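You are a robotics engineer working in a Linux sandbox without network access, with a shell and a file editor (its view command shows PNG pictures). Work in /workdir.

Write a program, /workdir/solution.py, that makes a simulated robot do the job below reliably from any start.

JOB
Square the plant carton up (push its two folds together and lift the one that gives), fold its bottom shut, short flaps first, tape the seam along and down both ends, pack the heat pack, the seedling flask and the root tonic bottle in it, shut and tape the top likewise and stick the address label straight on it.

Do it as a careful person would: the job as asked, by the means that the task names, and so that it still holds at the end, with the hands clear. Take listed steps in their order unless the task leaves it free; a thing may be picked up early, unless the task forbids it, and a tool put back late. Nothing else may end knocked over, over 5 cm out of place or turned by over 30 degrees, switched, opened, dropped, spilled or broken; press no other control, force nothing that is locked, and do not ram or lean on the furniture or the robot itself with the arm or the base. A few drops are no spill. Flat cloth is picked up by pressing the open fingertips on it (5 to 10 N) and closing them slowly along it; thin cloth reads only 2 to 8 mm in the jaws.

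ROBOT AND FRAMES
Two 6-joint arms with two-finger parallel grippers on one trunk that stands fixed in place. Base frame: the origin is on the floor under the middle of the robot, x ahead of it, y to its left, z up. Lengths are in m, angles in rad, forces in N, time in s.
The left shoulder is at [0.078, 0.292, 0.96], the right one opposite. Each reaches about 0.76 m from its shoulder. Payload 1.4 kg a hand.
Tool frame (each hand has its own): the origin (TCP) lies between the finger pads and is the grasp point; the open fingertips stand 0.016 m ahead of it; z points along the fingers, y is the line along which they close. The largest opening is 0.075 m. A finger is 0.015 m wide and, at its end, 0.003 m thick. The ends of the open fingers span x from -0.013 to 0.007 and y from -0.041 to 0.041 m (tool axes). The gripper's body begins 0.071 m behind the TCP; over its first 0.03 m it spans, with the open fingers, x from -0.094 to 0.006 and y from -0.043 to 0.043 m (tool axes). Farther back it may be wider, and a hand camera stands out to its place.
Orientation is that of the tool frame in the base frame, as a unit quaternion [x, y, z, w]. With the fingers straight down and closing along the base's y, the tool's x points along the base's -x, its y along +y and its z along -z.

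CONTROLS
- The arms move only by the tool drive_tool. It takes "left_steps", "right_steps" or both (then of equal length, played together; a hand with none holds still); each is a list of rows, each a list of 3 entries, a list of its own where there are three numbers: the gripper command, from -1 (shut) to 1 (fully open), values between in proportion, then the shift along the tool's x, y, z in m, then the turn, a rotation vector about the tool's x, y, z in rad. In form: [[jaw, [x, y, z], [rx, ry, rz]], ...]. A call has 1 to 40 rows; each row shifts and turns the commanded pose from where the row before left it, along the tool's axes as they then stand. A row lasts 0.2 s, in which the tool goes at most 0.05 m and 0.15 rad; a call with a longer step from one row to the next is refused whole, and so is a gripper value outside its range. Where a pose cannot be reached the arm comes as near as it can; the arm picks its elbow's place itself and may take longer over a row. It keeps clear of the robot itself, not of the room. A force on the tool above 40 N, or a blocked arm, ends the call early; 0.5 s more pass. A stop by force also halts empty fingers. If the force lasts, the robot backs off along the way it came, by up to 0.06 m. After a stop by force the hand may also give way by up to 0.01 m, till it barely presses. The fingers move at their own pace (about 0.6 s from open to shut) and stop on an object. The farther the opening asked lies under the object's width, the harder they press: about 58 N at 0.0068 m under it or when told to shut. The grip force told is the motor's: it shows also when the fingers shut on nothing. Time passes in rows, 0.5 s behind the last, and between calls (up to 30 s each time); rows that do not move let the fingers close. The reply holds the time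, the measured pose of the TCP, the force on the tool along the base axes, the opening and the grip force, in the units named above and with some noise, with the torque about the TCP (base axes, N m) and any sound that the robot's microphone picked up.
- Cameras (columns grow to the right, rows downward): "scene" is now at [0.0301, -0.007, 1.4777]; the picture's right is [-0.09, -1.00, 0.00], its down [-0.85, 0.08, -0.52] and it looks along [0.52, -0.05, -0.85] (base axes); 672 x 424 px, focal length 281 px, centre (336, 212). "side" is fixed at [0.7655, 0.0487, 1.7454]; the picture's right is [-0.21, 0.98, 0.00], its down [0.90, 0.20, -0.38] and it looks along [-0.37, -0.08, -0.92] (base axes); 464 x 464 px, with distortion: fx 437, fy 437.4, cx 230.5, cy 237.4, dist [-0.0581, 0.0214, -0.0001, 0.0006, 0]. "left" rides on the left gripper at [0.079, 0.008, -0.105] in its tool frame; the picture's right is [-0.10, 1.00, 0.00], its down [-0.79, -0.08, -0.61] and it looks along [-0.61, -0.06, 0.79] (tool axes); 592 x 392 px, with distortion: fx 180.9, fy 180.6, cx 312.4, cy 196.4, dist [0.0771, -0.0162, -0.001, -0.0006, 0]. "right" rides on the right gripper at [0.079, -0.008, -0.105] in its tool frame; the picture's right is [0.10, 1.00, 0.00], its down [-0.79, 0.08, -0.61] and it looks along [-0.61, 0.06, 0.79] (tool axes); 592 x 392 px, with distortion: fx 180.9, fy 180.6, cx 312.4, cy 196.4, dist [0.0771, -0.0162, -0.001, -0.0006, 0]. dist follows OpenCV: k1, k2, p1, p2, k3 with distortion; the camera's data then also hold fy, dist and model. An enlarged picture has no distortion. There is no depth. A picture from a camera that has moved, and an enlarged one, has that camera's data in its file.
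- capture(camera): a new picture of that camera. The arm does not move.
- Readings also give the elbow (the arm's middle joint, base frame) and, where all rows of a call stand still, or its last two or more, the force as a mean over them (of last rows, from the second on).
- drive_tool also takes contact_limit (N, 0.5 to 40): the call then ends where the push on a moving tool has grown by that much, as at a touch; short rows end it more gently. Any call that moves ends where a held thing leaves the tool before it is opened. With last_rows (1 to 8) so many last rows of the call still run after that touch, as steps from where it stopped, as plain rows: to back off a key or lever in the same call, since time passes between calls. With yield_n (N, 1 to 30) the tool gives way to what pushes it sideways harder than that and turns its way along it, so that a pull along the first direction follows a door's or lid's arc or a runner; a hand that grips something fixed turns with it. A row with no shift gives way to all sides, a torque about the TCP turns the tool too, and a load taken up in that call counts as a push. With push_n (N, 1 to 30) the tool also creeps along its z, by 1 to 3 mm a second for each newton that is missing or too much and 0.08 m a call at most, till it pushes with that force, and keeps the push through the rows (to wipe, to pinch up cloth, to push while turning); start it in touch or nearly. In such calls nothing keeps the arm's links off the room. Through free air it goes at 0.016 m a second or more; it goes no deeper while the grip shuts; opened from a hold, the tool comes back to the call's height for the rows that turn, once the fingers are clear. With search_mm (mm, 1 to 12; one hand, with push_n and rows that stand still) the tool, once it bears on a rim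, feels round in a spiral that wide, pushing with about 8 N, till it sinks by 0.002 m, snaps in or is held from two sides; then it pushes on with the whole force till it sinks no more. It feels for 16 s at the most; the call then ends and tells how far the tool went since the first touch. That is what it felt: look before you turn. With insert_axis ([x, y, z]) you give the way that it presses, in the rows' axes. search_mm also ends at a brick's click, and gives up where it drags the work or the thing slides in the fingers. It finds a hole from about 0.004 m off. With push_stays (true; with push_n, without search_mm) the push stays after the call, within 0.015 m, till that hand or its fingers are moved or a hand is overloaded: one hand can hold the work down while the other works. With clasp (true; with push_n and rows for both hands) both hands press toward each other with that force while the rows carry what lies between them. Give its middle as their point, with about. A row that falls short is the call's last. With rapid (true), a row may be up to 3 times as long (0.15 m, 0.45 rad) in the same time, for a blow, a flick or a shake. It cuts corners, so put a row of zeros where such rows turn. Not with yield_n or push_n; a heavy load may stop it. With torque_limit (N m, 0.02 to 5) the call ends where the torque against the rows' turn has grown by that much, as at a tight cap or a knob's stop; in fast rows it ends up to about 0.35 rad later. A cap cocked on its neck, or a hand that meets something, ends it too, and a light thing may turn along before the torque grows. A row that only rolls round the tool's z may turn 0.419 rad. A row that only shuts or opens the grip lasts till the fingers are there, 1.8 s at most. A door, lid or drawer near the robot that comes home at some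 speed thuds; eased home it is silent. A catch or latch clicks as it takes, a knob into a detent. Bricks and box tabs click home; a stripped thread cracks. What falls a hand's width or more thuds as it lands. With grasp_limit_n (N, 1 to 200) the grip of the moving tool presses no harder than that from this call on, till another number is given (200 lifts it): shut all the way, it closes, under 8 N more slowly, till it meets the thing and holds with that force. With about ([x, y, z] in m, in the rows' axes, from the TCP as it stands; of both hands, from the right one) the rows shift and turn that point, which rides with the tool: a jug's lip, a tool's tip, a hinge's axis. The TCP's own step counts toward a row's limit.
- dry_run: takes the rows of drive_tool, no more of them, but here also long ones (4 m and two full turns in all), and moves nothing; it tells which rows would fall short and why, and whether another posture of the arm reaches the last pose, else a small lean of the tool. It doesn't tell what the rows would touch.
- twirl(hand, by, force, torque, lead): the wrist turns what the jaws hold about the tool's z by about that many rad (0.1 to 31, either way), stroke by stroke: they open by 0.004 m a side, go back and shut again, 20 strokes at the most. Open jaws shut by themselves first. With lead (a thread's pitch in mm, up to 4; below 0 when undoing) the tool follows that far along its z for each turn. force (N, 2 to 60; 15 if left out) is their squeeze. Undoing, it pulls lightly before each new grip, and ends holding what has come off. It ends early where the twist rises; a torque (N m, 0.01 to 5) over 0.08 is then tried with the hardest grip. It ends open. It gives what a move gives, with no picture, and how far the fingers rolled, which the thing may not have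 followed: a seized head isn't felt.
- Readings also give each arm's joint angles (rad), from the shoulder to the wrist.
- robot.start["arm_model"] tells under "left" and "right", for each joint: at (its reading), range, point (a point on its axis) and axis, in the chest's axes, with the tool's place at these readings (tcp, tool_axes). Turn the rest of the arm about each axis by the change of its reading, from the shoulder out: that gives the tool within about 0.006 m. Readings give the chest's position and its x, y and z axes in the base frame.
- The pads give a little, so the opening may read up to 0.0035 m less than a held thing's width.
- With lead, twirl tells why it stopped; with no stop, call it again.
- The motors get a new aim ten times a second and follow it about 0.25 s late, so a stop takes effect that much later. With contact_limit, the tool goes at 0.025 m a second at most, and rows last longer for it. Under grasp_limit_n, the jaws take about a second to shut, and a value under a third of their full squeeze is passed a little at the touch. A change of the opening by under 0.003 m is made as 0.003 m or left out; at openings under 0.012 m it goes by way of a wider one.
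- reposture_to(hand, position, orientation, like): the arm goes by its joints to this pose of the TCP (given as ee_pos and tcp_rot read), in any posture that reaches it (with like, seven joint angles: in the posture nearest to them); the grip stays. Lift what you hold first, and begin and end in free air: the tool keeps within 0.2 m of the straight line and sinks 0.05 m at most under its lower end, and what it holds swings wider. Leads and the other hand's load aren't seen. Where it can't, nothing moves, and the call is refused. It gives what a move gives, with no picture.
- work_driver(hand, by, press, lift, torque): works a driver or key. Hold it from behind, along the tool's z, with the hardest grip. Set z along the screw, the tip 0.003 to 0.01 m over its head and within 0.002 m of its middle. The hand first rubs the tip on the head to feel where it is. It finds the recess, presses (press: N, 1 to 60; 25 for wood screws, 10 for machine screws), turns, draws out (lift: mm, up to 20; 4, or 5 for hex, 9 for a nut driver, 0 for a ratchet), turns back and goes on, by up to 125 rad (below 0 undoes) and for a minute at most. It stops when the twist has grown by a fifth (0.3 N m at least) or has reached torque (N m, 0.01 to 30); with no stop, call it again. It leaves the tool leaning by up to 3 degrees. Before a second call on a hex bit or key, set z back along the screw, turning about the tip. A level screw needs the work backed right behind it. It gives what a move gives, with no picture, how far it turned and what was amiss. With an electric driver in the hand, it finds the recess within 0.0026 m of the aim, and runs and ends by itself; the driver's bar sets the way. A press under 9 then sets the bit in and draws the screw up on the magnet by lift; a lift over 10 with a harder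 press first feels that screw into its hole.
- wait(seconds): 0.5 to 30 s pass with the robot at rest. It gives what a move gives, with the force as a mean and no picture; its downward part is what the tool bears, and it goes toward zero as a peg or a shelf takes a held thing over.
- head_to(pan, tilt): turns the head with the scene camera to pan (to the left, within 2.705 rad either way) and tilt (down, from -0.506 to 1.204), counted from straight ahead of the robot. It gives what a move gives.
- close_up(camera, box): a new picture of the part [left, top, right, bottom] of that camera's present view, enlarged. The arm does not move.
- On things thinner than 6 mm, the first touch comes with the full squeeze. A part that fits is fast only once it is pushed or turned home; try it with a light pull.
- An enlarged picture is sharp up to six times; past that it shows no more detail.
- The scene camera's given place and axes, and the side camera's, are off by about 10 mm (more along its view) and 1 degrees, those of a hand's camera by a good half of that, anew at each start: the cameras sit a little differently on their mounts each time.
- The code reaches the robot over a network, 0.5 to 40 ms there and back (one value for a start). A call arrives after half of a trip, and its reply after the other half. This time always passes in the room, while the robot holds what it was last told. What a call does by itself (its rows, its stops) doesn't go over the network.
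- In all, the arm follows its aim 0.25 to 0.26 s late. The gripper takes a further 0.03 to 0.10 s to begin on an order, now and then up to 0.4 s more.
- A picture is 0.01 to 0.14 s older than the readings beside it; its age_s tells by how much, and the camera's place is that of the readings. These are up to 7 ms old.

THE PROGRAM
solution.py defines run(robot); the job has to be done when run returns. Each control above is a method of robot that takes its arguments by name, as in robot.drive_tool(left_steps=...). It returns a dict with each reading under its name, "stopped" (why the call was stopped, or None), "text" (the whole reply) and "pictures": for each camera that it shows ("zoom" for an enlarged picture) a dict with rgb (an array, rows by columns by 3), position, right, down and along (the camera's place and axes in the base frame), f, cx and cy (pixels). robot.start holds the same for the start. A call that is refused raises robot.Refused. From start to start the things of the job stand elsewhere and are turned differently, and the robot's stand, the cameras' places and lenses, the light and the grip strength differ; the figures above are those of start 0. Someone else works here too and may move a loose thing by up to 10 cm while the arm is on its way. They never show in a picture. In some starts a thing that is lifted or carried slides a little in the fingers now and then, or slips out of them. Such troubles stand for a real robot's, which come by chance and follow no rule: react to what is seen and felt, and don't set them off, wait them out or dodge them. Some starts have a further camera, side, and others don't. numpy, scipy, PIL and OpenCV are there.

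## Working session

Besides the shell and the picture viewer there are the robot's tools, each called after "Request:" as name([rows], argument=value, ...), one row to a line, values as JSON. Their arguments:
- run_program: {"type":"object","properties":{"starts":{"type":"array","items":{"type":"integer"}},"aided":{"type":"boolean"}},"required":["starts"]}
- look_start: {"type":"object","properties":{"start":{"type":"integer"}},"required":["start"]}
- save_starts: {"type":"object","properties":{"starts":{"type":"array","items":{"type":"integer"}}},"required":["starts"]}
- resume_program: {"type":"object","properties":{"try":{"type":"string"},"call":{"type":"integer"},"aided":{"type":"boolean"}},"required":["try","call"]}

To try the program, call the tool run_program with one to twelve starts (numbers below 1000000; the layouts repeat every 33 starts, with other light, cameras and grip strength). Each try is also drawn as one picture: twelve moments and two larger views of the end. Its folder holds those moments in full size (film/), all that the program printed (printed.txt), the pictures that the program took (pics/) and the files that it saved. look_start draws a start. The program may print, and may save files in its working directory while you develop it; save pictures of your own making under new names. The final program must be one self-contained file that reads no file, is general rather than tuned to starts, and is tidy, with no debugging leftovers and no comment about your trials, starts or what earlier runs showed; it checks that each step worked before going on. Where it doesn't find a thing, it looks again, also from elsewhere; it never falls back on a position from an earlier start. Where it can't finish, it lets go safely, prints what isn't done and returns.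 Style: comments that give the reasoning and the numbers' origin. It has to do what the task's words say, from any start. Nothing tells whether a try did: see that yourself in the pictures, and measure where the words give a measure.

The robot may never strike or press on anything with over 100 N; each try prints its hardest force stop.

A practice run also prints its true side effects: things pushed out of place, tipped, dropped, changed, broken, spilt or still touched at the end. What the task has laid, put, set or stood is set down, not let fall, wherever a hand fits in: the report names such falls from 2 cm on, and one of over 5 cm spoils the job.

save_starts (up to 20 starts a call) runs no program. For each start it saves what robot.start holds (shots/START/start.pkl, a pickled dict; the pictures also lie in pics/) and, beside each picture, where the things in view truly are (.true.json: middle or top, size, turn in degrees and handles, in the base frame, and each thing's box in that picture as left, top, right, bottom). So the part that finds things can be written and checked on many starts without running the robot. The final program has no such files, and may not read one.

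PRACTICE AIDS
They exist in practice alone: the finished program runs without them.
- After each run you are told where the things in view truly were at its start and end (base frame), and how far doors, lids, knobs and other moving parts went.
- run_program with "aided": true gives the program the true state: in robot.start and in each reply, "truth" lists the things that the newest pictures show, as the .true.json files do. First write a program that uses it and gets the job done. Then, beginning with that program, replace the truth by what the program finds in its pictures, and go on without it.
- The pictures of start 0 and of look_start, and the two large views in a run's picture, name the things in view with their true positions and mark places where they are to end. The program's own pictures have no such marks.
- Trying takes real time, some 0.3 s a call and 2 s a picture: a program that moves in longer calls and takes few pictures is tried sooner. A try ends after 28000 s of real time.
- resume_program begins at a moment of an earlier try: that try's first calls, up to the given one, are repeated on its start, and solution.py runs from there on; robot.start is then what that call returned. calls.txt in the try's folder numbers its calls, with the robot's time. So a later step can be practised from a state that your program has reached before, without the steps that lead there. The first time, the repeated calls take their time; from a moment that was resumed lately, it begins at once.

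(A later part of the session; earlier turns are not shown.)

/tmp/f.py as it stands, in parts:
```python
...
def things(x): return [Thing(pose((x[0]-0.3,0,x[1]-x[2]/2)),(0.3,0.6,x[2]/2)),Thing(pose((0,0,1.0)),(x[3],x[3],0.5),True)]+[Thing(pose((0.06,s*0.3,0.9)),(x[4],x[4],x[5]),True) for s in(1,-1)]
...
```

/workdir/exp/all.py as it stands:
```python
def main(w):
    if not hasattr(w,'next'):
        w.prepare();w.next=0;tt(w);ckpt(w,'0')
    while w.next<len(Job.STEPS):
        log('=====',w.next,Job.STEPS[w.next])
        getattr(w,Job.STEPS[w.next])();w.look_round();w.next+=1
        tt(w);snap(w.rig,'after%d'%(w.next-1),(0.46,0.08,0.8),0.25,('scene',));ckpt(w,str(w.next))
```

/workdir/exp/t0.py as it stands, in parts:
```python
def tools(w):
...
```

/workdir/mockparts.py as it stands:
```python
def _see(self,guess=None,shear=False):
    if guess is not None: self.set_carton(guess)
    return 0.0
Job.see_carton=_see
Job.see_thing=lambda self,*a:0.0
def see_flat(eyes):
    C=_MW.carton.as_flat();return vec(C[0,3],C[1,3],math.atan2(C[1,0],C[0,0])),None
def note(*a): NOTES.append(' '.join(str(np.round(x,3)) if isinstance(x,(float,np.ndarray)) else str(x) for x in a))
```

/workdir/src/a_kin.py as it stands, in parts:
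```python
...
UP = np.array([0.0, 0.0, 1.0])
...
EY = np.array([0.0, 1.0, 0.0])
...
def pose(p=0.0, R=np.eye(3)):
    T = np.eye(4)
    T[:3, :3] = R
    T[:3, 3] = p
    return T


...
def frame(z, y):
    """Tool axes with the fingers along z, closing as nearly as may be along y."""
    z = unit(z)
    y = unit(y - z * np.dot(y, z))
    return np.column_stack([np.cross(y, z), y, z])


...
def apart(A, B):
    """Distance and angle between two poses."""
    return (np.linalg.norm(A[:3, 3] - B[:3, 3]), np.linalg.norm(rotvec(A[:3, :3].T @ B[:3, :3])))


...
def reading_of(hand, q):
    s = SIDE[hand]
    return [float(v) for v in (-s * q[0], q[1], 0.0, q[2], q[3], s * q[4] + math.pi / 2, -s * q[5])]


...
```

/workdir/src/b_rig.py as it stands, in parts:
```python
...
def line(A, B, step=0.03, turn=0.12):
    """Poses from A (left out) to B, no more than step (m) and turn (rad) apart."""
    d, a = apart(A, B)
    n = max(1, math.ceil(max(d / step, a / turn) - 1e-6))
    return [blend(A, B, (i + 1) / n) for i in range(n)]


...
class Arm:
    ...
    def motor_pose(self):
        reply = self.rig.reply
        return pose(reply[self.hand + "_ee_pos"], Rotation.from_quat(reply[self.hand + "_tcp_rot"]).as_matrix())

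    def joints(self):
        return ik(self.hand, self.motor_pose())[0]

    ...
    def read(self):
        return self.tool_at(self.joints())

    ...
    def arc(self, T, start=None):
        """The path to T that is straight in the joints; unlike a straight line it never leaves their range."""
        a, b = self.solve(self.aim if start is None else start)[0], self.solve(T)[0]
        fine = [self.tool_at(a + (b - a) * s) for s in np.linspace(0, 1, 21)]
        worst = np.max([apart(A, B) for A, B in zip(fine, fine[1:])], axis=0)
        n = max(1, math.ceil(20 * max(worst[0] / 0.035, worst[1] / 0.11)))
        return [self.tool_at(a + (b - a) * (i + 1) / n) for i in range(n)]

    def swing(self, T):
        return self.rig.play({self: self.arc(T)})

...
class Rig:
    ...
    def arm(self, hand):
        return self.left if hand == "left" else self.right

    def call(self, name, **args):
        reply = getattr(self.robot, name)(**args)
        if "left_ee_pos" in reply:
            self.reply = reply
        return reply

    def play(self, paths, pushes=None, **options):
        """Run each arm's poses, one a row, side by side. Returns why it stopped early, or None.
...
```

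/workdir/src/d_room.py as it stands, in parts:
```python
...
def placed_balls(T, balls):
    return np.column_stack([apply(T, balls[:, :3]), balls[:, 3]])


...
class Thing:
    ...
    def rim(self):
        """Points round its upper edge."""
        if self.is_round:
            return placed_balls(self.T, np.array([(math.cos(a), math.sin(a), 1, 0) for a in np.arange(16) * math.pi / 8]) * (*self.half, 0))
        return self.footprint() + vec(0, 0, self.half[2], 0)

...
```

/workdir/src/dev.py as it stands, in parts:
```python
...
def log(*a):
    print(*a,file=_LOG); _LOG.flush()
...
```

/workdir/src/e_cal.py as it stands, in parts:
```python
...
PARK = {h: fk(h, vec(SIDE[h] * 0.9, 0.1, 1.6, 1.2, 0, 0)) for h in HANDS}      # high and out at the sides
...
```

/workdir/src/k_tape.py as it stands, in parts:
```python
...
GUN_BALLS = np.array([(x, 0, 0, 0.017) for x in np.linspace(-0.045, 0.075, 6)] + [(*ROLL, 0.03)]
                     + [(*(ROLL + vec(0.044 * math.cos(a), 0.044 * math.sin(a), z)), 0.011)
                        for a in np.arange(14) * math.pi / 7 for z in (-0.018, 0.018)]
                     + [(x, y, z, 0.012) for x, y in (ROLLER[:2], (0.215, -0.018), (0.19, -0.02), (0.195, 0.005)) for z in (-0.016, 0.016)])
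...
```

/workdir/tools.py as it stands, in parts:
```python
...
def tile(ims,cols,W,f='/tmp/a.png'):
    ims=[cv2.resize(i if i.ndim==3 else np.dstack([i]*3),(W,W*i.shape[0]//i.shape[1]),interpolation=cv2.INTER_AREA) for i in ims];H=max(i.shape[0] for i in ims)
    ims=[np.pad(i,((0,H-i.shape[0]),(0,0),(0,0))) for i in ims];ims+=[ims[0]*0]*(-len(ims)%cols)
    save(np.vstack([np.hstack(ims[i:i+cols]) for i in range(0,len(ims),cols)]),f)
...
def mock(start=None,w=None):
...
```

```bash
cd /workdir; grep -v "steer\|see \|\] pinch [0-9] \|crease" runs/084_start17/log.txt | cut -c1-250 | head -150
```

```text
[44] calibration [0.7 0.3 0.4 0.2 0.3 0.1 0.5 0.3 0.2 0.4 0.1 0.3 0.4 0.8 0.5 0.4 0.2 0.2]
[44] scene [-0.0017  0.0003  0.0134 -0.0033  0.0004  0.0037] [ 0.4783 -0.0232  0.0671]
   T  [0.467, 0.049, 0.742] -86.0 0 {}
   I heat pack [0.593, 0.217, 0.751] y60 t0; flask [0.442, 0.234, 0.779] y173 t0; bottle [0.711, 0.214, 0.781] y143 t0; label [0.585, -0.263, 0.815] y-128 t0; gun [0.424, 0.351, 0.769] y1 t0;
CKPT 0 67
===== 0 square_up
[69] flat [ 0.4785 -0.0237  0.0657] [ 0.515  -0.0237  0.1   ]
[72] carton False [ 0.481  -0.0236  0.7461] 2.0 fill 0.994 off 0.0025
[81] flat [ 0.5146 -0.0231  0.0797] [ 0.5146 -0.0231  0.0797]
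[84] carton False [ 0.5152 -0.0218  0.7461] 2.0 fill 0.962 off 0.0027
[102] entered [-0.114   0.0028  0.0088] slid [0.0016 0.0008 0.0001]
[103] pinned [-0.1205  0.0033 -0.0011]
[106] carton False [ 0.5189 -0.0206  0.7461] 2.0 fill 0.962 off 0.0076
[123] carton False [0.5186 0.0045 0.7978] 46.380034745327464 fill 0.965 off 0.0019
[123] push 0.030000000000000002 0 0.02
[128] carton False [ 0.5219 -0.0182  0.7876] 35.995174708581295 fill 0.965 off 0.0208
[128] overbend 108.99999999999996 0 0 0.0034999999999999476
[142] carton False [0.5204 0.0065 0.8096] 61.78359360867932 fill 0.963 off 0.0036
[142] push 0.05499999999999999 2 0.02
[147] carton False [ 0.5257 -0.044   0.7965] 44.95295837671139 fill 0.963 off 0.0270
[147] overbend 137.0 0 0 0.0034999999999999476
[161] carton False [0.5209 0.0105 0.8185] 91.06900516497504 fill 0.953 off 0.0063
[162] carton False [0.5209 0.0105 0.8185] 91.06900516497504 fill 0.952 off 0.0000
   T  [0.511, 0.006, 0.742] -85.0 0 {}
   I heat pack [0.592, 0.226, 0.751] y60 t0; flask [0.442, 0.234, 0.779] y173 t0; bottle [0.711, 0.214, 0.781] y143 t0; label [0.585, -0.263, 0.815] y-128 t0; gun [0.424, 0.351, 0.769] y1 t0;
CKPT 1 168
===== 1 turn_bottom_up
[168] carry 1 36 0.0009357264510508265
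[168] carry 1 1 0.0050704373955617055
[168] carry 1 11 0.004132491193849359
[182] carton False [ 0.4813 -0.0019  0.871 ] 91.06900516497504 fill 0.954 off 0.0031
   T  [0.397, -0.003, 0.871] -91.0 90 {}
   I heat pack [0.592, 0.226, 0.751] y60 t0; flask [0.442, 0.234, 0.779] y173 t0; bottle [0.711, 0.214, 0.781] y143 t0; label [0.585, -0.263, 0.815] y-128 t0; gun [0.424, 0.351, 0.769] y1 t0;
CKPT 2 188
===== 2 shut_flaps
[204] carton False [ 0.4825 -0.0019  0.871 ] 91.06900516497504 fill 0.960 off 0.0024
[216] pinch 0.0031
[226] carton False [0.485  0.0044 0.871 ] 91.06900516497504 fill 0.929 off 0.0078
[229] pinch 0.0027
[239] carton False [0.46   0.0075 0.871 ] 91.06900516497504 fill 0.921 off 0.0052
   T  [0.413, 0.073, 0.871] -149.0 90 {}
   I heat pack [0.592, 0.226, 0.751] y60 t0; flask [0.442, 0.234, 0.779] y173 t0; bottle [0.711, 0.214, 0.781] y143 t0; label [0.585, -0.263, 0.815] y-128 t0; gun [0.424, 0.351, 0.769] y1 t0;
CKPT 3 245
===== 3 tape_bottom
[255] gun 0.0218
[274] gun 0.0218
[349] carton False [0.46   0.0075 0.871 ] 91.06900516497504 fill 0.979 off 0.0007
   T  [0.414, 0.073, 0.871] -149.0 90 {}
   I heat pack [0.592, 0.226, 0.751] y60 t0; flask [0.442, 0.234, 0.779] y173 t0; bottle [0.711, 0.214, 0.781] y143 t0; label [0.585, -0.263, 0.815] y-128 t0; gun [0.186, 0.578, 0.769] y-30 t0;
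CKPT 4 355
===== 4 turn_on_end
[355] carry 0 6 0.015
[369] carton False [ 0.5088 -0.0025  0.8549] 91.06900516497504 fill 0.928 off 0.0103
   T  [0.496, 0.078, 0.854] -90.0 92 {}
   I heat pack [0.592, 0.226, 0.751] y60 t0; flask [0.442, 0.234, 0.779] y173 t0; bottle [0.711, 0.214, 0.781] y143 t0; label [0.585, -0.263, 0.815] y-128 t0; gun [0.186, 0.578, 0.769] y-30 t0;
CKPT 5 375
===== 5 turn_upright
[380] pinch 0.0031
[386] carton False [0.445  0.0263 0.7973] 91.06900516497504 fill 0.934 off 0.0272
   T  [0.489, 0.083, 0.797] -42.0 90 {}
   I heat pack [0.592, 0.226, 0.751] y60 t0; flask [0.442, 0.234, 0.779] y173 t0; bottle [0.711, 0.214, 0.781] y143 t0; label [0.585, -0.263, 0.815] y-128 t0; gun [0.186, 0.578, 0.769] y-30 t0;
CKPT 6 392
===== 6 pack_all
[392] pack heat pack 0.007771192196553753
[404] take heat pack 0.0496 0.05
[411] pack flask 0.0085
[418] take flask 0.0524 0.053
[428] pack bottle -1.0
[428] fetch bottle 0.008217911487634386
[440] take bottle 0.0367 0.038
[449] pack bottle 0.0085
[459] take bottle 0.0221 0.023
[473] carton False [0.4525 0.0263 0.7973] 91.06900516497504 fill 0.872 off 0.0128
   T  [0.5, 0.08, 0.797] -44.0 90 {}
   I heat pack [0.466, -0.027, 0.758] y-39 t0; flask [0.461, 0.052, 0.783] y-2 t0; bottle [0.405, -0.001, 0.785] y129 t0; label [0.585, -0.263, 0.815] y-128 t0; gun [0.186, 0.578, 0.769] y-30 t0;
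CKPT 7 476
===== 7 slide_back
[481] pinch 0.0027
[490] carton False [ 0.475  -0.0025  0.7973] 91.06900516497504 fill 0.889 off 0.0107
   T  [0.545, -0.001, 0.797] -89.0 90 {}
   I heat pack [0.445, -0.052, 0.758] y-84 t0; flask [0.498, 0.008, 0.783] y-47 t0; bottle [0.421, 0.01, 0.785] y83 t0; label [0.585, -0.263, 0.815] y-128 t0; gun [0.186, 0.578, 0.769] y-30 t0;
CKPT 8 493
===== 8 shut_flaps
[508] carton False [ 0.4725 -0.0037  0.7973] 91.06900516497504 fill 0.910 off 0.0031
[514] pinch 0.0031
[526] carton False [ 0.4744 -0.01    0.7973] 91.06900516497504 fill 0.859 off 0.0066
[529] pinch 0.0027
[539] carton False [0.465  0.0112 0.7973] 91.06900516497504 fill 0.888 off 0.0075
   T  [0.5, -0.054, 0.797] -149.0 90 {}
   I heat pack [0.405, 0.006, 0.758] y-143 t0; flask [0.484, -0.009, 0.783] y-107 t0; bottle [0.445, 0.059, 0.785] y27 t0; label [0.585, -0.263, 0.815] y-128 t0; gun [0.186, 0.578, 0.769] y-30 t0;
CKPT 9 542
===== 9 tape
[549] gun 0.0218
[625] carton False [0.4669 0.0125 0.7973] 91.06900516497504 fill 0.971 off 0.0031
   T  [0.5, -0.054, 0.797] -149.0 90 {}
   I heat pack [0.405, 0.006, 0.758] y-144 t0; flask [0.484, -0.009, 0.783] y-107 t0; bottle [0.446, 0.059, 0.784] y27 t0; label [0.585, -0.263, 0.815] y-128 t0; gun [0.185, 0.579, 0.769] y-30 t0;
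CKPT 10 628
===== 10 return_gun
[641] gun 0.0218
[652] carton False [0.4675 0.0131 0.7973] 91.06900516497504 fill 0.971 off 0.0006
   T  [0.5, -0.054, 0.797] -149.0 90 {}
   I heat pack [0.405, 0.006, 0.758] y-144 t0; flask [0.484, -0.009, 0.783] y-107 t0; bottle [0.446, 0.059, 0.784] y27 t0; label [0.585, -0.263, 0.815] y-128 t0; gun [0.433, 0.351, 0.769] y2 t0;
CKPT 11 655
===== 11 label
[655] label plan 0.008 [35.  0. 90.]
[658] label plan 0.008 [35.  0. 90.]
[683] carton False [0.445  0.0019 0.7973] 91.06900516497504 fill 0.769 off 0.0340
[684] carton True [0.4438 0.0006 0.7973] 91.06900516497504 fill 0.765 off 0.0339
Traceback (most recent call last):
  File "solution.py", line 2381, in run
    try: main(w)
         ~~~~^^^
  File "solution.py", line 2396, in main
    getattr(w,Job.STEPS[w.next])();w.look_round();w.next+=1
                                   ~~~~~~~~~~~~^^
  File "solution.py", line 2253, in look_round
    self.see_carton()
    ~~~~~~~~~~~~~~~^^
  File "solution.py", line 1365, in see_carton
    raise Failed("the carton is not to be seen")
<run_path>.Failed: the carton is not to be seen
```

View /workdir/runs/084_start17/film.png

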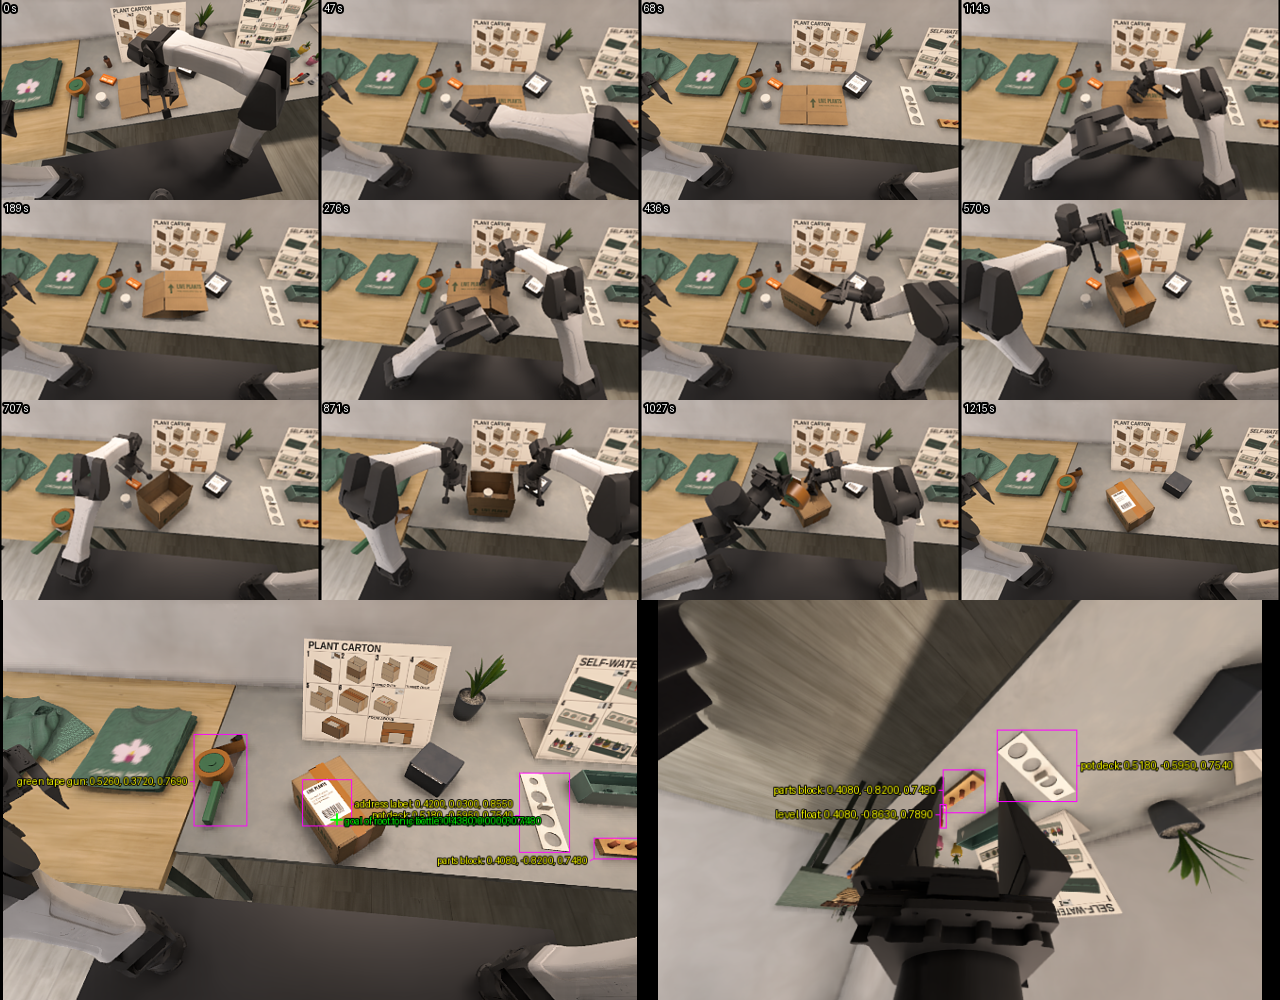

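```bash
cd /workdir
sed -i 's/pin_lower_layer:[0-9]* [a-z ]*[-0-9.]*;\? \?//g; s/take_gun:[0-9]* left gun [-0-9.]*;\? \?//g; s/take:63 left [a-z ]* [-0-9.]*;\? \?//g' /tmp/mj_all.txt; grep -v ': $' /tmp/mj_all.txt | cut -c1-260; ls runs/084_start17 | head -50 | tr '\n' ' '; ls runs/084_start17/pics | wc -l
```

```text
0 (38s, 4202 rows)
   turn_bottom_up: go:81 left bottle 0.001
   tape_bottom: steer:89 left told margin -0.034; steer:89 left margin -0.032
1 (45s, 4305 rows)
   square_up: lift_fold:184 told arms 0.030; lift_fold:186 told arms 0.028; lift_fold:187 told arms 0.023; overbend:249 left own 0.018; overbend:250 left own 0.017; bend_walls:203 left own 0.016
   turn_bottom_up: go:81 right told margin 0.005; go:81 left flask -0.001; go:81 right margin 0.000; turn_carton:97 right feeder -0.003; go:81 right feeder -0.002; go:81 right label 0.000
   tape_bottom: steer:89 left told margin -0.034; steer:89 left margin -0.032
   shut_flaps: leave_flap:77 right own 0.013
2 (51s, 4497 rows)
   square_up: slide_flat:98 right own 0.016; slide_flat:99 right told own 0.005; slide_flat:99 right own 0.016; bend_walls:203 left own 0.019
   turn_bottom_up: go:81 right told margin 0.005; go:81 right margin 0.004; go:81 right feeder 0.000; turn_carton:97 right feeder 0.002
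   tape_bottom: lay_gun:71 left own 0.018; lay_gun:73 left own 0.018; steer:89 left told margin -0.034; steer:89 left margin -0.032
   return_gun: take_gun:51 left own 0.020; take_gun:53 left own 0.018; 
3 (3s, 472 rows)
   square_up: FAILED the right arm cannot reach where it has to go @square_up>overbend>travel
4 (48s, 4296 rows)
   turn_bottom_up: go:81 left flask -0.003; turn_carton:97 left flask -0.001
   tape_bottom: take_gun:51 left told margin -0.040; take_gun:51 left margin -0.294; take_gun:52 left told margin -0.040; take_gun:52 left margin -0.294; take_gun:53 left told margin -0.040; take_gun:53 left margin -0.278; take_gun:54 left told margin -0.040; 
   return_gun: lay_gun:66 left told margin -0.040; lay_gun:66 left margin -0.301; lay_gun:67 left told margin -0.040; lay_gun:67 left margin -0.274; lay_gun:68 left told margin -0.040; lay_gun:68 left margin -0.268; lay_gun:70 left told margin -0.040; lay_gun:
5 (43s, 4223 rows)
   square_up: lift_fold:187 told arms 0.027; bend_walls:194 told arms 0.022; bend_walls:199 told arms 0.022
   turn_bottom_up: turn_carton:97 right label 0.001; turn_carton:97 right feeder -0.000; go:81 right label 0.003; go:81 right feeder 0.002
   tape_bottom: steer:89 left told margin -0.034; steer:89 left margin -0.032
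   label: stick_label:58 right own 0.015
6 (39s, 4313 rows)
   square_up: bend_walls:194 told arms 0.022; bend_walls:199 told arms 0.022
   turn_bottom_up: turn_carton:97 right feeder -0.000; go:81 right feeder 0.002
   tape_bottom: steer:89 left told margin -0.034; steer:89 left margin -0.032
7 (39s, 4351 rows)
   turn_bottom_up: go:81 left gun 0.002; look_round:23 left gun 0.001
   tape_bottom: take_gun:51 left told margin -0.040; take_gun:51 left margin -0.082; take_gun:52 left told margin -0.040; take_gun:52 left margin -0.082; take_gun:53 left told margin -0.040; take_gun:53 left margin -0.065; take_gun:55 left told margin -0.039; 
   return_gun: lay_gun:66 left told margin -0.040; lay_gun:66 left margin -0.089; lay_gun:67 left told margin -0.040; lay_gun:67 left margin -0.061; lay_gun:68 left told margin -0.040; lay_gun:68 left margin -0.054; lay_gun:70 left told margin -0.039; lay_gun:
8 (39s, 4431 rows)
   turn_bottom_up: turn_carton:97 right label -0.001; turn_carton:97 right feeder -0.000; go:81 right label 0.001; go:81 right feeder 0.002
   tape_bottom: steer:89 left told margin -0.034; steer:89 left margin -0.032
9 (11s, 827 rows)
   square_up: lift_fold:187 told arms 0.030; bend_walls:194 told arms 0.022; bend_walls:199 told arms 0.022; overbend:250 left own 0.013; overbend:249 left own 0.014; overbend:251 left told own 0.008; bend_walls:203 left own 0.012
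   turn_bottom_up:  FAILED the left arm cannot reach where it has to go @turn_bottom_up>turn_carton>travel
10 (37s, 4227 rows)
   turn_bottom_up: turn_carton:97 right label -0.001; turn_carton:97 right feeder -0.000; go:81 right label 0.001; go:81 right feeder 0.002
   tape_bottom: steer:89 left told margin -0.034; steer:89 left margin -0.032
11 (34s, 4121 rows)
   tape_bottom: steer:89 left told margin -0.034; steer:89 left margin -0.032
12 (19s, 2312 rows)
   turn_bottom_up: go:81 right feeder 0.002
   tape_bottom: steer:89 left told margin -0.034; steer:89 left margin -0.032
   pack_all:  FAILED the heat pack cannot be reached @pack_all>pack>fetch
13 (35s, 4334 rows)
   square_up: lift_fold:184 told arms 0.030; lift_fold:186 told arms 0.027; lift_fold:187 told arms 0.022; overbend:249 left own 0.017; overbend:250 left own 0.016; bend_walls:203 left own 0.015
   turn_bottom_up: go:81 right told margin 0.005; go:81 right margin -0.001; turn_carton:97 right feeder -0.001; go:81 right feeder -0.002; go:81 right label 0.002
   tape_bottom: take_gun:51 left told margin -0.040; take_gun:51 left margin -0.110; take_gun:52 left told margin -0.040; take_gun:52 left margin -0.110; take_gun:53 left told margin -0.040; take_gun:53 left margin -0.094; take_gun:54 left told margin -0.040; 
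   return_gun: lay_gun:66 left told margin -0.040; lay_gun:66 left margin -0.118; lay_gun:67 left told margin -0.040; lay_gun:67 left margin -0.089; lay_gun:68 left told margin -0.040; lay_gun:68 left margin -0.083; lay_gun:70 left told margin -0.040; lay_gun:
14 (34s, 4335 rows)
   square_up: bend_walls:194 told arms 0.023; bend_walls:199 told arms 0.023
   tape_bottom: take_gun:51 left told margin -0.004; take_gun:51 left margin -0.001; take_gun:53 left margin 0.016; take_gun:59 left margin -0.010; take_gun:59 left told margin -0.016; steer:89 left told margin -0.034; steer:89 left margin -0.032
   return_gun: lay_gun:66 left told margin -0.016; lay_gun:66 left margin -0.010; lay_gun:68 left margin 0.026; lay_gun:73 left margin -0.001; lay_gun:73 left told margin -0.004
15 (35s, 4075 rows)
   turn_bottom_up: go:81 left bottle -0.010; turn_carton:97 right label -0.001; go:81 right label 0.001
   tape_bottom: steer:89 left told margin -0.034; steer:89 left margin -0.032
16 (36s, 4291 rows)
   square_up: slide_flat:101 left flask -0.001; slide_flat:102 left flask -0.001; lift_fold:187 told arms 0.027; bend_walls:194 told arms 0.025; bend_walls:199 told arms 0.025
   turn_bottom_up: turn_carton:97 right feeder -0.000; go:81 right feeder 0.002
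   tape_bottom: steer:89 left told margin -0.034; steer:89 left margin -0.032
17 (36s, 4342 rows)
   turn_bottom_up: go:81 left flask -0.007; go:81 left margin 0.027
   tape_bottom: steer:89 left told margin -0.034; steer:89 left margin -0.032
   pack_all: take:66 left leaflet -0.001
   shut_flaps: leave_flap:77 right own 0.013
18 (38s, 4296 rows)
   square_up: lift_fold:187 told arms 0.010; bend_walls:194 told arms 0.011; bend_walls:194 arms -0.004; bend_walls:199 told arms 0.011; overbend:249 left own 0.015; overbend:250 left own 0.017; overbend:251 left told own 0.007; bend_walls:203 left own 0.016
   turn_bottom_up: go:81 right told margin 0.005; go:81 right margin -0.016; turn_carton:97 right feeder -0.000; go:81 right feeder 0.002
   tape_bottom: steer:89 left told margin -0.034; steer:89 left margin -0.032
19 (35s, 4314 rows)
   tape_bottom: steer:89 left told margin -0.034; steer:89 left margin -0.032
20 (34s, 4189 rows)
   square_up: lift_fold:187 told arms 0.026
   turn_bottom_up: go:81 right feeder -0.004
   tape_bottom: lay_gun:71 left told own 0.000; lay_gun:71 left own 0.002; lay_gun:73 left told own 0.006; lay_gun:73 left own 0.002; take_gun:51 left own 0.006; take_gun:51 left told own 0.004; take_gun:53 left told own 0.001; take_gun:53 left own 0.004; stee
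   tape: take_gun:51 left own 0.006; take_gun:51 left told own 0.004; take_gun:53 left told own 0.001; take_gun:53 left own 0.004; lay_gun:71 left told own 0.001; lay_gun:71 left own 0.004; lay_gun:73 left told own 0.007; lay_gun:73 left own 0.004
   return_gun: take_gun:51 left own 0.004; take_gun:51 left told own 0.003; take_gun:53 left told own 0.000; take_gun:53 left own 0.002; 
21 (39s, 4299 rows)
   square_up: slide_flat:101 left flask -0.001; slide_flat:102 left flask -0.001; 
   turn_bottom_up: turn_carton:97 right feeder -0.000; go:81 right feeder 0.002
   tape_bottom: lay_gun:71 left own 0.018; lay_gun:73 left own 0.018; steer:89 left told margin -0.034; steer:89 left margin -0.032
   return_gun: take_gun:51 left own 0.020; take_gun:53 left own 0.018; 
22 (38s, 4238 rows)
   tape_bottom: steer:89 left told margin -0.034; steer:89 left margin -0.032
23 (19s, 2512 rows)
   tape_bottom: steer:89 left told margin -0.034; steer:89 left margin -0.032
   pack_all: FAILED the bottle cannot be reached @pack_all>pack>fetch
24 (35s, 4329 rows)
   square_up: lift_fold:187 told arms 0.029
   turn_bottom_up: go:81 right feeder 0.000
   tape_bottom: steer:89 left told margin -0.034; steer:89 left margin -0.032
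25 (38s, 4355 rows)
   square_up: slide_flat:101 left flask 0.001; slide_flat:102 left flask 0.001; 
   tape_bottom: lay_gun:71 left told own 0.000; lay_gun:71 left own 0.002; lay_gun:73 left told own 0.006; lay_gun:73 left own 0.002; take_gun:51 left own 0.006; take_gun:51 left told own 0.004; take_gun:53 left told own 0.001; take_gun:53 left own 0.004; stee
   tape: take_gun:51 left own 0.006; take_gun:51 left told own 0.004; take_gun:53 left told own 0.001; take_gun:53 left own 0.004; lay_gun:71 left told own 0.001; lay_gun:71 left own 0.004; lay_gun:73 left told own 0.007; lay_gun:73 left own 0.004
   return_gun: take_gun:51 left own 0.004; take_gun:51 left told own 0.003; take_gun:53 left told own 0.000; take_gun:53 left own 0.002; 
26 (36s, 4366 rows)
   tape_bottom: steer:89 left told margin -0.034; steer:89 left margin -0.032
27 (37s, 4283 rows)
   tape_bottom: steer:89 left told margin -0.034; steer:89 left margin -0.032
28 (20s, 2312 rows)
   turn_bottom_up: turn_carton:97 right label -0.001; turn_carton:97 right feeder -0.000; go:81 right label 0.001; go:81 right feeder 0.002
   tape_bottom: steer:89 left told margin -0.034; steer:89 left margin -0.032
   pack_all:  FAILED the heat pack cannot be reached @pack_all>pack>fetch
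29 (34s, 4272 rows)
   square_up: lift_fold:187 told arms 0.029
   turn_bottom_up: go:81 left flask -0.001; turn_carton:97 right label 0.001; turn_carton:97 right feeder -0.000; go:81 right feeder 0.002; go:81 right label 0.001
   tape_bottom: steer:89 left told margin -0.034; steer:89 left margin -0.032
30 (37s, 4290 rows)
   square_up: slide_flat:101 left flask -0.001; slide_flat:102 left flask -0.001; slide_flat:98 left flask -0.001; slide_flat:99 left flask -0.001; lift_fold:187 told arms 0.027
   turn_bottom_up: go:81 right feeder -0.003
   tape_bottom: steer:89 left told margin -0.034; steer:89 left margin -0.032
31 (35s, 4287 rows)
   turn_bottom_up: go:81 right feeder 0.001
   tape_bottom: steer:89 left told margin -0.034; steer:89 left margin -0.032
32 (19s, 2351 rows)
   tape_bottom: take_gun:51 left margin -0.148; take_gun:51 left told margin -0.040; take_gun:52 left told margin -0.040; take_gun:52 left margin -0.148; take_gun:53 left told margin -0.040; take_gun:53 left margin -0.132; take_gun:54 left told margin -0.040; 
   pack_all:  FAILED the heat pack cannot be reached @pack_all>pack>fetch
calls.txt ck_0.pkl ck_1.pkl ck_10.pkl ck_11.pkl ck_2.pkl ck_3.pkl ck_4.pkl ck_5.pkl ck_6.pkl ck_7.pkl ck_8.pkl ck_9.pkl film film.png log.txt pics printed.txt rec.pkl s_168_after0.png s_188_after1.png s_245_after2.png s_355_after3.png s_375_after4.png s_392_after5.png s_476_after6.png s_493_after7.png s_542_after8.png s_628_after9.png s_655_after10.png solution.py 290
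```

```bash
cd /workdir && cat >> tools.py <<'E'
def draw(w,title='',S=400,extra=()):
    im=np.full((int(0.72*S),int(1.2*S),3),255,np.uint8)
    def uv(p): p=np.atleast_2d(p);return np.column_stack([(0.72-p[:,1])*S,(0.86-p[:,0])*S]).astype(np.int32)
    for x in (0.4,0.6,0.8): cv2.line(im,tuple(uv((x,0.8))[0]),tuple(uv((x,-0.8))[0]),(225,225,225))
    for y in (-0.2,0,0.2,0.4): cv2.line(im,tuple(uv((0,y))[0]),tuple(uv((1,y))[0]),(225,225,225))
    cv2.polylines(im,[uv([(w.table_edge,-0.6),(w.table_edge,w.bench_edge),(w.table_edge-0.105,w.bench_edge),(w.table_edge-0.105,0.8)])],False,(0,0,0))
    cv2.polylines(im,[uv([(w.table_edge+0.165,0.8),(w.table_edge+0.165,w.bench_edge+0.08),(0.9,w.bench_edge+0.08)])],False,(0,150,150))
    cv2.polylines(im,[uv([(w.table_edge+0.415,w.bench_edge-0.72),(w.table_edge+0.415,w.bench_edge-0.2)])],False,(150,150,0))
    col={'flask':(120,120,255),'bottle':(90,40,0),'heat pack':(255,120,0),'feeder':(60,60,60),'label':(200,0,200),'carton':(210,170,110)}
    for k,t in list(w.things.items())+list(extra):
        if k in col: cv2.fillConvexPoly(im,cv2.convexHull(uv(t.rim())),col[k]) if k not in('label',) else cv2.polylines(im,[cv2.convexHull(uv(t.rim()))],True,col[k])
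    if 'gun' in w.places:
        for b in placed_balls(w.places['gun'],GUN_BALLS): cv2.circle(im,tuple(uv(b)[0]),int(b[3]*S),(0,150,0),-1)
    cv2.putText(im,title,(4,22),0,0.8,(255,0,0),2);cv2.rectangle(im,(0,0),im.shape[1::-1],(0,0,0));return im
E
python3 - <<'E'
exec(open('/workdir/tools.py').read())
tile([draw(mock(s),str(s)) for s in range(33)],5,330)
E
```

```text
(no output)
```

View /tmp/a.png

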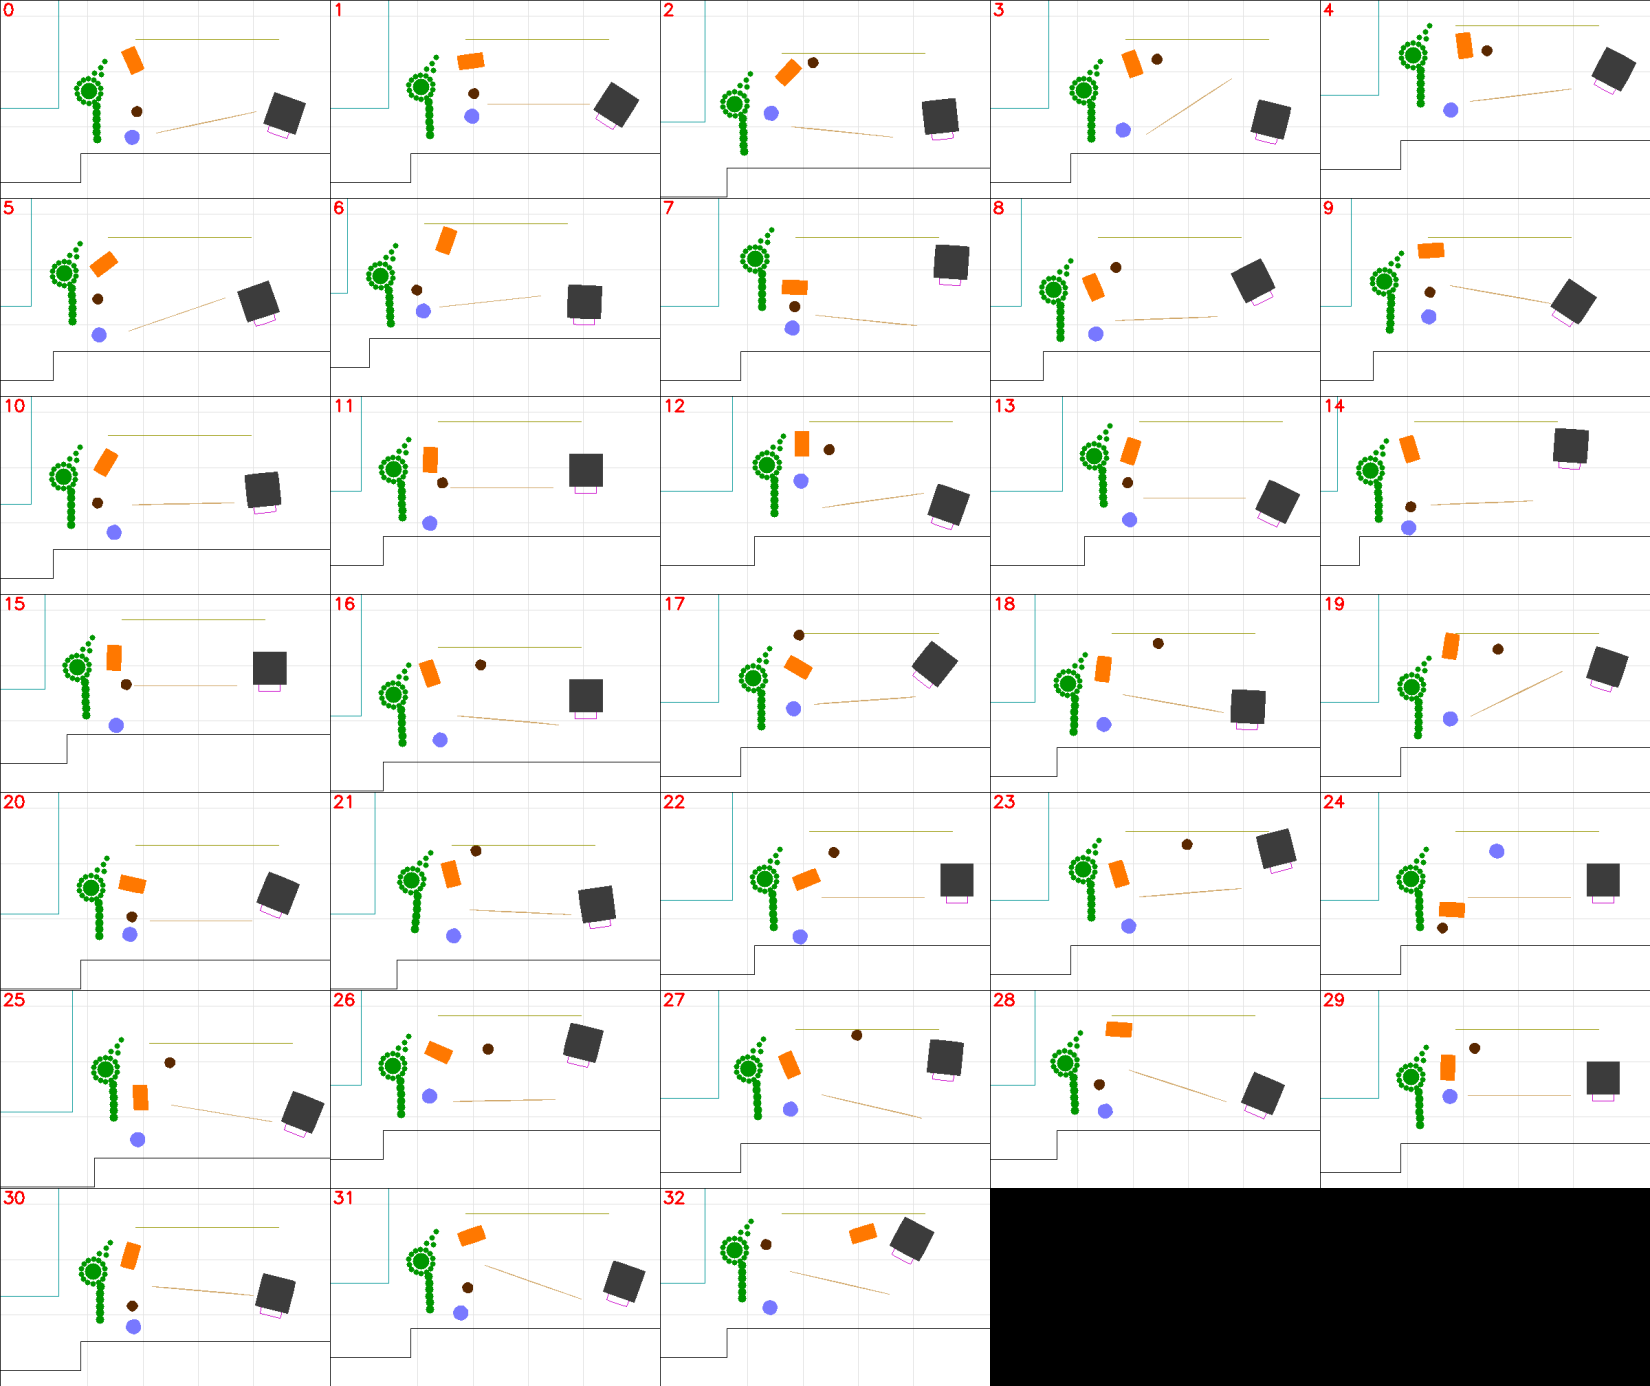

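```bash
cd /workdir && grep -h '!!' runs/*/log.txt | sed 's/call [0-9]*//; s/[0-9.]\+/N/g' | sort | uniq -c | sort -rn | head -20 | cut -c1-260; python3 - <<'E'
import pickle,glob
seen=set()
for d in sorted(glob.glob('/workdir/runs/*/rec.pkl')):
    try: rec=pickle.load(open(d,'rb'))
    except Exception as e: continue
    for r in rec:
        s=r['r'].get('stopped') or ('out of reach' if 'out of reach' in r['r'].get('text','') else None)
        if s and s[:14] not in seen:
            seen.add(s[:14]);print(d,r['n'],len(r['args'].get('left_steps',r['args'].get('right_steps',[]))),repr(s));print('   ',[l for l in r['r']['text'].split('\n') if not any(l.startswith(k) for k in('left_','right_','chest','head','time'))], [k for k in r['r'] if not k.startswith(('left_','right_'))])
E
tail -3 runs/084_start17/calls.txt; ls -la --time-style=full-iso runs/084_start17/pics | awk '{print $7}' | sort | sed -n '2p;$p'
```

```text
      9   !!  drive_tool None ["left hand out of reach, approached as far as the arm can: row N (row N: the arm would meet the robot's body; short by N m and N rad)"]
      8   !!  drive_tool stopped in row N (right hand): the arm was blocked (hand on something outside); the commanded pose is now the measured one []
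      8   !!  drive_tool None ['right hand out of reach, approached as far as the arm can: row N (row N: the arm would meet the other arm; short by N m and N rad)']
      6   !!  drive_tool None ['left hand out of reach, approached as far as the arm can: row N (row N: the arm would meet the other arm; short by N m and N rad)']
      5   !!  drive_tool None ['left hand out of reach, approached as far as the arm can: row N (row N: the arm would meet the other arm; short by N m and N rad)', 'right hand out of reach, approached as far as the arm can: row N (row N: the arm would meet the
      2   !!  drive_tool stopped in row N (left hand): the arm was blocked; the commanded pose is now the measured one []
      2   !!  drive_tool None ["right hand out of reach, approached as far as the arm can: row N (row N: the arm would meet the robot's body; short by N m and N rad)"]
      1   !!  drive_tool stopped in row N (right hand): the held thing left the tool; the commanded pose is now the measured one []
      1   !!  drive_tool stopped in row N (right hand): the arm was blocked (hand on something outside); the commanded pose is now the measured one ['left hand out of reach, approached as far as the arm can: row N (row N: the arm would meet the other arm; shor
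      1   !!  drive_tool None ["right hand out of reach, approached as far as the arm can: row N (row N: the arm can't take that pose from this posture; short by N m and N rad)"]
/workdir/runs/007_start20/rec.pkl 26 5 'out of reach'
    ["left hand out of reach, approached as far as the arm can: row 5 (row 5: the arm would meet the robot's body; short by 0.019 m and 0.087 rad)", "left joints allow a turn about the tool's z of: [0.0, -1.571]"] ['stopped', 'text', 'time', 'left hand out of reach, approached as far as the arm can', "left joints allow a turn about the tool's z of", 'chest position', 'chest axes', 'head pan, tilt', 'truth']
/workdir/runs/027_start17/rec.pkl 125 5 'stopped in row 5 (left hand): the arm was blocked; the commanded pose is now the measured one'
    ["left joints allow a turn about the tool's z of: [2.269, -1.745]", 'stops so far: 1', 'stopped in row 5 (left hand): the arm was blocked; the commanded pose is now the measured one'] ['stopped', 'text', 'time', "left joints allow a turn about the tool's z of", 'chest position', 'chest axes', 'head pan, tilt', 'stops so far', 'stopped in row 5 (left hand)', 'truth']
682 1215.0 s drive_tool
683 1215.0 s close_up
684 1215.1 s close_up
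00:00:00.000000000
10:56:24.803315698
```

```bash
cd /workdir && cat > exp/r1.py <<'E'
def main(w):
    rig=w.rig;a=rig.left
    rig.play({arm: arm.arc(PARK[arm.hand]) for arm in rig.arms})
    T=pose((0.42,0.3,0.95),frame(-UP,EY));a.swing(T)
    def show(t,r=None): log(t,(a.motor_pose()[:3,3]-a.told[:3,3]).round(4),'%.3f'%apart(a.motor_pose(),a.told)[1],[l for l in rig.reply['text'].split('\n') if 'reach' in l or 'stop' in l])
    show('start')
    out=[[1.0,[-0.04,0,0],[0,0,0]]]*5;back=[[1.0,[0.04,0,0],[0,0,0]]]*5
    rig.call('drive_tool',left_steps=out+back);show('out+back in one')
    rig.call('drive_tool',left_steps=out);show('out')
    rig.call('drive_tool',left_steps=back);show('back')
    rig.call('reposture_to',hand='left',position=a.told[:3,3].tolist(),orientation=Rotation.from_matrix(a.told[:3,:3]).as_quat().tolist(),like=reading_of('left',a.joints()));show('reposture');log(rig.reply['text'][-300:],rig.reply['time'])
    rig.call('drive_tool',left_steps=[[1.0,[0,0,-0.03],[0,0,0]],[1.0,[0,0,0.03],[0,0,0]]]);show('updown')
    rig.call('drive_tool',left_steps=[[1.0,[0,0,0.03],[0,0,0]],[1.0,[0,0,-0.03],[0,0,0]]]);show('downup')
    rig.call('reposture_to',hand='left',position=a.told[:3,3].tolist(),orientation=Rotation.from_matrix(a.told[:3,:3]).as_quat().tolist());show('reposture');log(rig.reply['time'])
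    rig.call('drive_tool',left_steps=[[1.0,[0,0,-0.03],[0,0,0]],[1.0,[0,0,0.03],[0,0,0]]]);show('updown')
    rig.call('drive_tool',left_steps=[[1.0,[0,0,0.03],[0,0,0]],[1.0,[0,0,-0.03],[0,0,0]]]);show('downup')
E
./mk exp/r1.py
```

```text
(no output)
```

Request:
run_program(starts=[17], aided=true)

```text
start 17: the program ran to its end; ended at 16 s after 11 calls; force stops 0; side effects: none; picture: runs/085_start17/film.png
truly, at the start (base frame, m): plant carton middle [0.467, 0.049, 0.742], turned -86.0 degrees; heat pack middle [0.593, 0.217, 0.751], turned 60.0 degrees; plant carton inside top [0.418, 0.046, 0.818], turned -86.0 degrees; seedling flask middle [0.442, 0.234, 0.779], turned 173.0 degrees; root tonic bottle middle [0.711, 0.214, 0.781], turned 143.0 degrees; address label middle [0.585, -0.263, 0.815], turned -128.0 degrees; plant carton back bottom flap middle [0.383, -0.106, 0.751], turned to 0.0 degrees (shut 90.0, open 0.0); plant carton front bottom flap middle [0.374, 0.044, 0.742], turned to 0.0 degrees (shut 90.0, open 0.0); plant carton left bottom flap middle [0.375, 0.079, 0.748], turned to 0.0 degrees (shut 90.0, open 0.0); plant carton back wall middle [0.477, -0.1, 0.751], turned to 178.0 degrees (shut 90.0, open 0.0); plant carton left wall middle [0.465, 0.085, 0.748], turned to 2.0 degrees (shut 90.0, open 0.0); plant carton back top flap middle [0.57, -0.094, 0.751], turned to 0.0 degrees (shut 90.0, open 0.0); plant carton front top flap middle [0.561, 0.055, 0.742], turned to 0.0 degrees (shut 90.0, open 0.0); plant carton left top flap middle [0.555, 0.09, 0.748], turned to 0.0 degrees (shut 90.0, open 0.0); green tape gun middle [0.517, 0.37, 0.769], turned 1.0 degrees
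truly, at the end (base frame, m): plant carton middle [0.467, 0.049, 0.742], turned -86.0 degrees; heat pack middle [0.593, 0.217, 0.751], turned 60.0 degrees; plant carton inside top [0.418, 0.046, 0.818], turned -86.0 degrees; seedling flask middle [0.442, 0.234, 0.779], turned 173.0 degrees; root tonic bottle middle [0.711, 0.214, 0.781], turned 143.0 degrees; address label middle [0.585, -0.263, 0.815], turned -128.0 degrees; green tape gun middle [0.517, 0.37, 0.769], turned 1.0 degrees; plant carton left wall middle [0.465, 0.085, 0.748], turned to 2.0 degrees (shut 90.0, open 0.0); plant carton left bottom flap middle [0.375, 0.079, 0.748], turned to 0.0 degrees (shut 90.0, open 0.0); plant carton left top flap middle [0.555, 0.09, 0.748], turned to 0.0 degrees (shut 90.0, open 0.0); plant carton front bottom flap middle [0.374, 0.044, 0.742], turned to 0.0 degrees (shut 90.0, open 0.0); plant carton front top flap middle [0.561, 0.055, 0.742], turned to 0.0 degrees (shut 90.0, open 0.0); pot deck middle [0.518, -0.595, 0.754], turned -2.0 degrees; parts block middle [0.408, -0.82, 0.748], turned -90.0 degrees; level float middle [0.408, -0.863, 0.789], turned -90.0 degrees; plant carton back wall middle [0.477, -0.1, 0.751], turned to 178.0 degrees (shut 90.0, open 0.0)
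truly, parts that move: plant carton back bottom flap turns from 90 (shut) to 0 (open) degrees: 0 at the start, 0 to 0 on the way, 0 at the end; plant carton front bottom flap turns from 90 (shut) to 0 (open) degrees: 0 at the start, 0 to 0 on the way, 0 at the end; plant carton left bottom flap turns from 90 (shut) to 0 (open) degrees: 0 at the start, 0 to 0 on the way, 0 at the end; plant carton back wall turns from 90 (shut) to 0 (open) degrees: 178 at the start, 178 to 178 on the way, 178 at the end; plant carton left wall turns from 90 (shut) to 0 (open) degrees: 2 at the start, 2 to 2 on the way, 2 at the end; plant carton back top flap turns from 90 (shut) to 0 (open) degrees: 0 at the start, 0 to 0 on the way, 0 at the end; plant carton front top flap turns from 90 (shut) to 0 (open) degrees: 0 at the start, 0 to 0 on the way, 0 at the end; plant carton left top flap turns from 90 (shut) to 0 (open) degrees: 0 at the start, 0 to 0 on the way, 0 at the end
```

```bash
cd /workdir && cat runs/085*/log.txt | cut -c1-500; grep -h -B3 -A3 'held thing' runs/*/log.txt | cut -c1-200
```

```text
start [0.0025 0.0025 0.0001] 0.009 []
  !! call 3 drive_tool None ['left hand out of reach, approached as far as the arm can: row 2 (row 2: joint 4 at its end (1 is at the shoulder); short by 0.021 m and 0.0 rad)']
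out+back in one [0.0597 0.0018 0.0009] 0.021 ['left hand out of reach, approached as far as the arm can: row 2 (row 2: joint 4 at its end (1 is at the shoulder); short by 0.021 m and 0.0 rad)']
  !! call 4 drive_tool None ['left hand out of reach, approached as far as the arm can: row 1 (row 1: joint 4 at its end (1 is at the shoulder); short by 0.036 m and 0.0 rad)']
out [ 0.062   0.0023 -0.0013] 0.021 ['left hand out of reach, approached as far as the arm can: row 1 (row 1: joint 4 at its end (1 is at the shoulder); short by 0.036 m and 0.0 rad)']
back [-0.1358 -0.0006 -0.0023] 0.008 []
reposture [-0.0016 -0.0008  0.0015] 0.009 []
03, 0.07, -0.04]
right_opening: 0.0751
right_gripper_force: 0.1
right_joint angles: [-0.895, 0.096, 0.0, 1.607, 1.201, 1.573, 0.0]
right_elbow: [0.0879, -0.335, 1.223]
chest position: [-0.0001, 0.0, 0.96]
chest axes: [[1.0, 0.0, 0.0], [0.0, 1.0, 0.0], [0.0, 0.0, 1.0]]
head pan, tilt: [-0.148, 1.068] 11.2
updown [ 0.0007 -0.0015  0.0059] 0.014 []
downup [-0.0011 -0.0008 -0.0021] 0.009 []
reposture [-0.0007 -0.0012 -0.0021] 0.007 []
13.9
updown [-0.0002 -0.001   0.0012] 0.006 []
downup [-0.0023 -0.0015 -0.0036] 0.012 []
   T at90 [0.546, -0.001, 0.797] -89.0 90 {}
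{'heat': ([0.447, -0.069, 0.758], 0), 'seed': ([0.503, 0.001, 0.783], 0), 'root': ([0.429, 0.006, 0.785], 0)}
CKPT at90 541
  !! call 549 drive_tool stopped in row 3 (right hand): the held thing left the tool; the commanded pose is now the measured one []
   T pinched [0.545, -0.001, 0.797] -89.0 90 {'Kb': 90.3, 'Kt': -0.1, 'bw': 91.3, 'Fb': 90.3, 'Ft': 0.8, 'Lb': 90.9, 'Lt': 155.8, 'lw': 88.7, 'Rb': 90.0, 'Rt': 158.0, 'rw': 88.7}
{'heat': ([0.446, -0.069, 0.758], 0), 'seed': ([0.502, 0.001, 0.783], 0), 'root': ([0.427, 0.006, 0.785], 0)}
[558] carton False [ 0.4744 -0.0012  0.7973] 89.99470929910474 fill 0.913 off 0.0019
```

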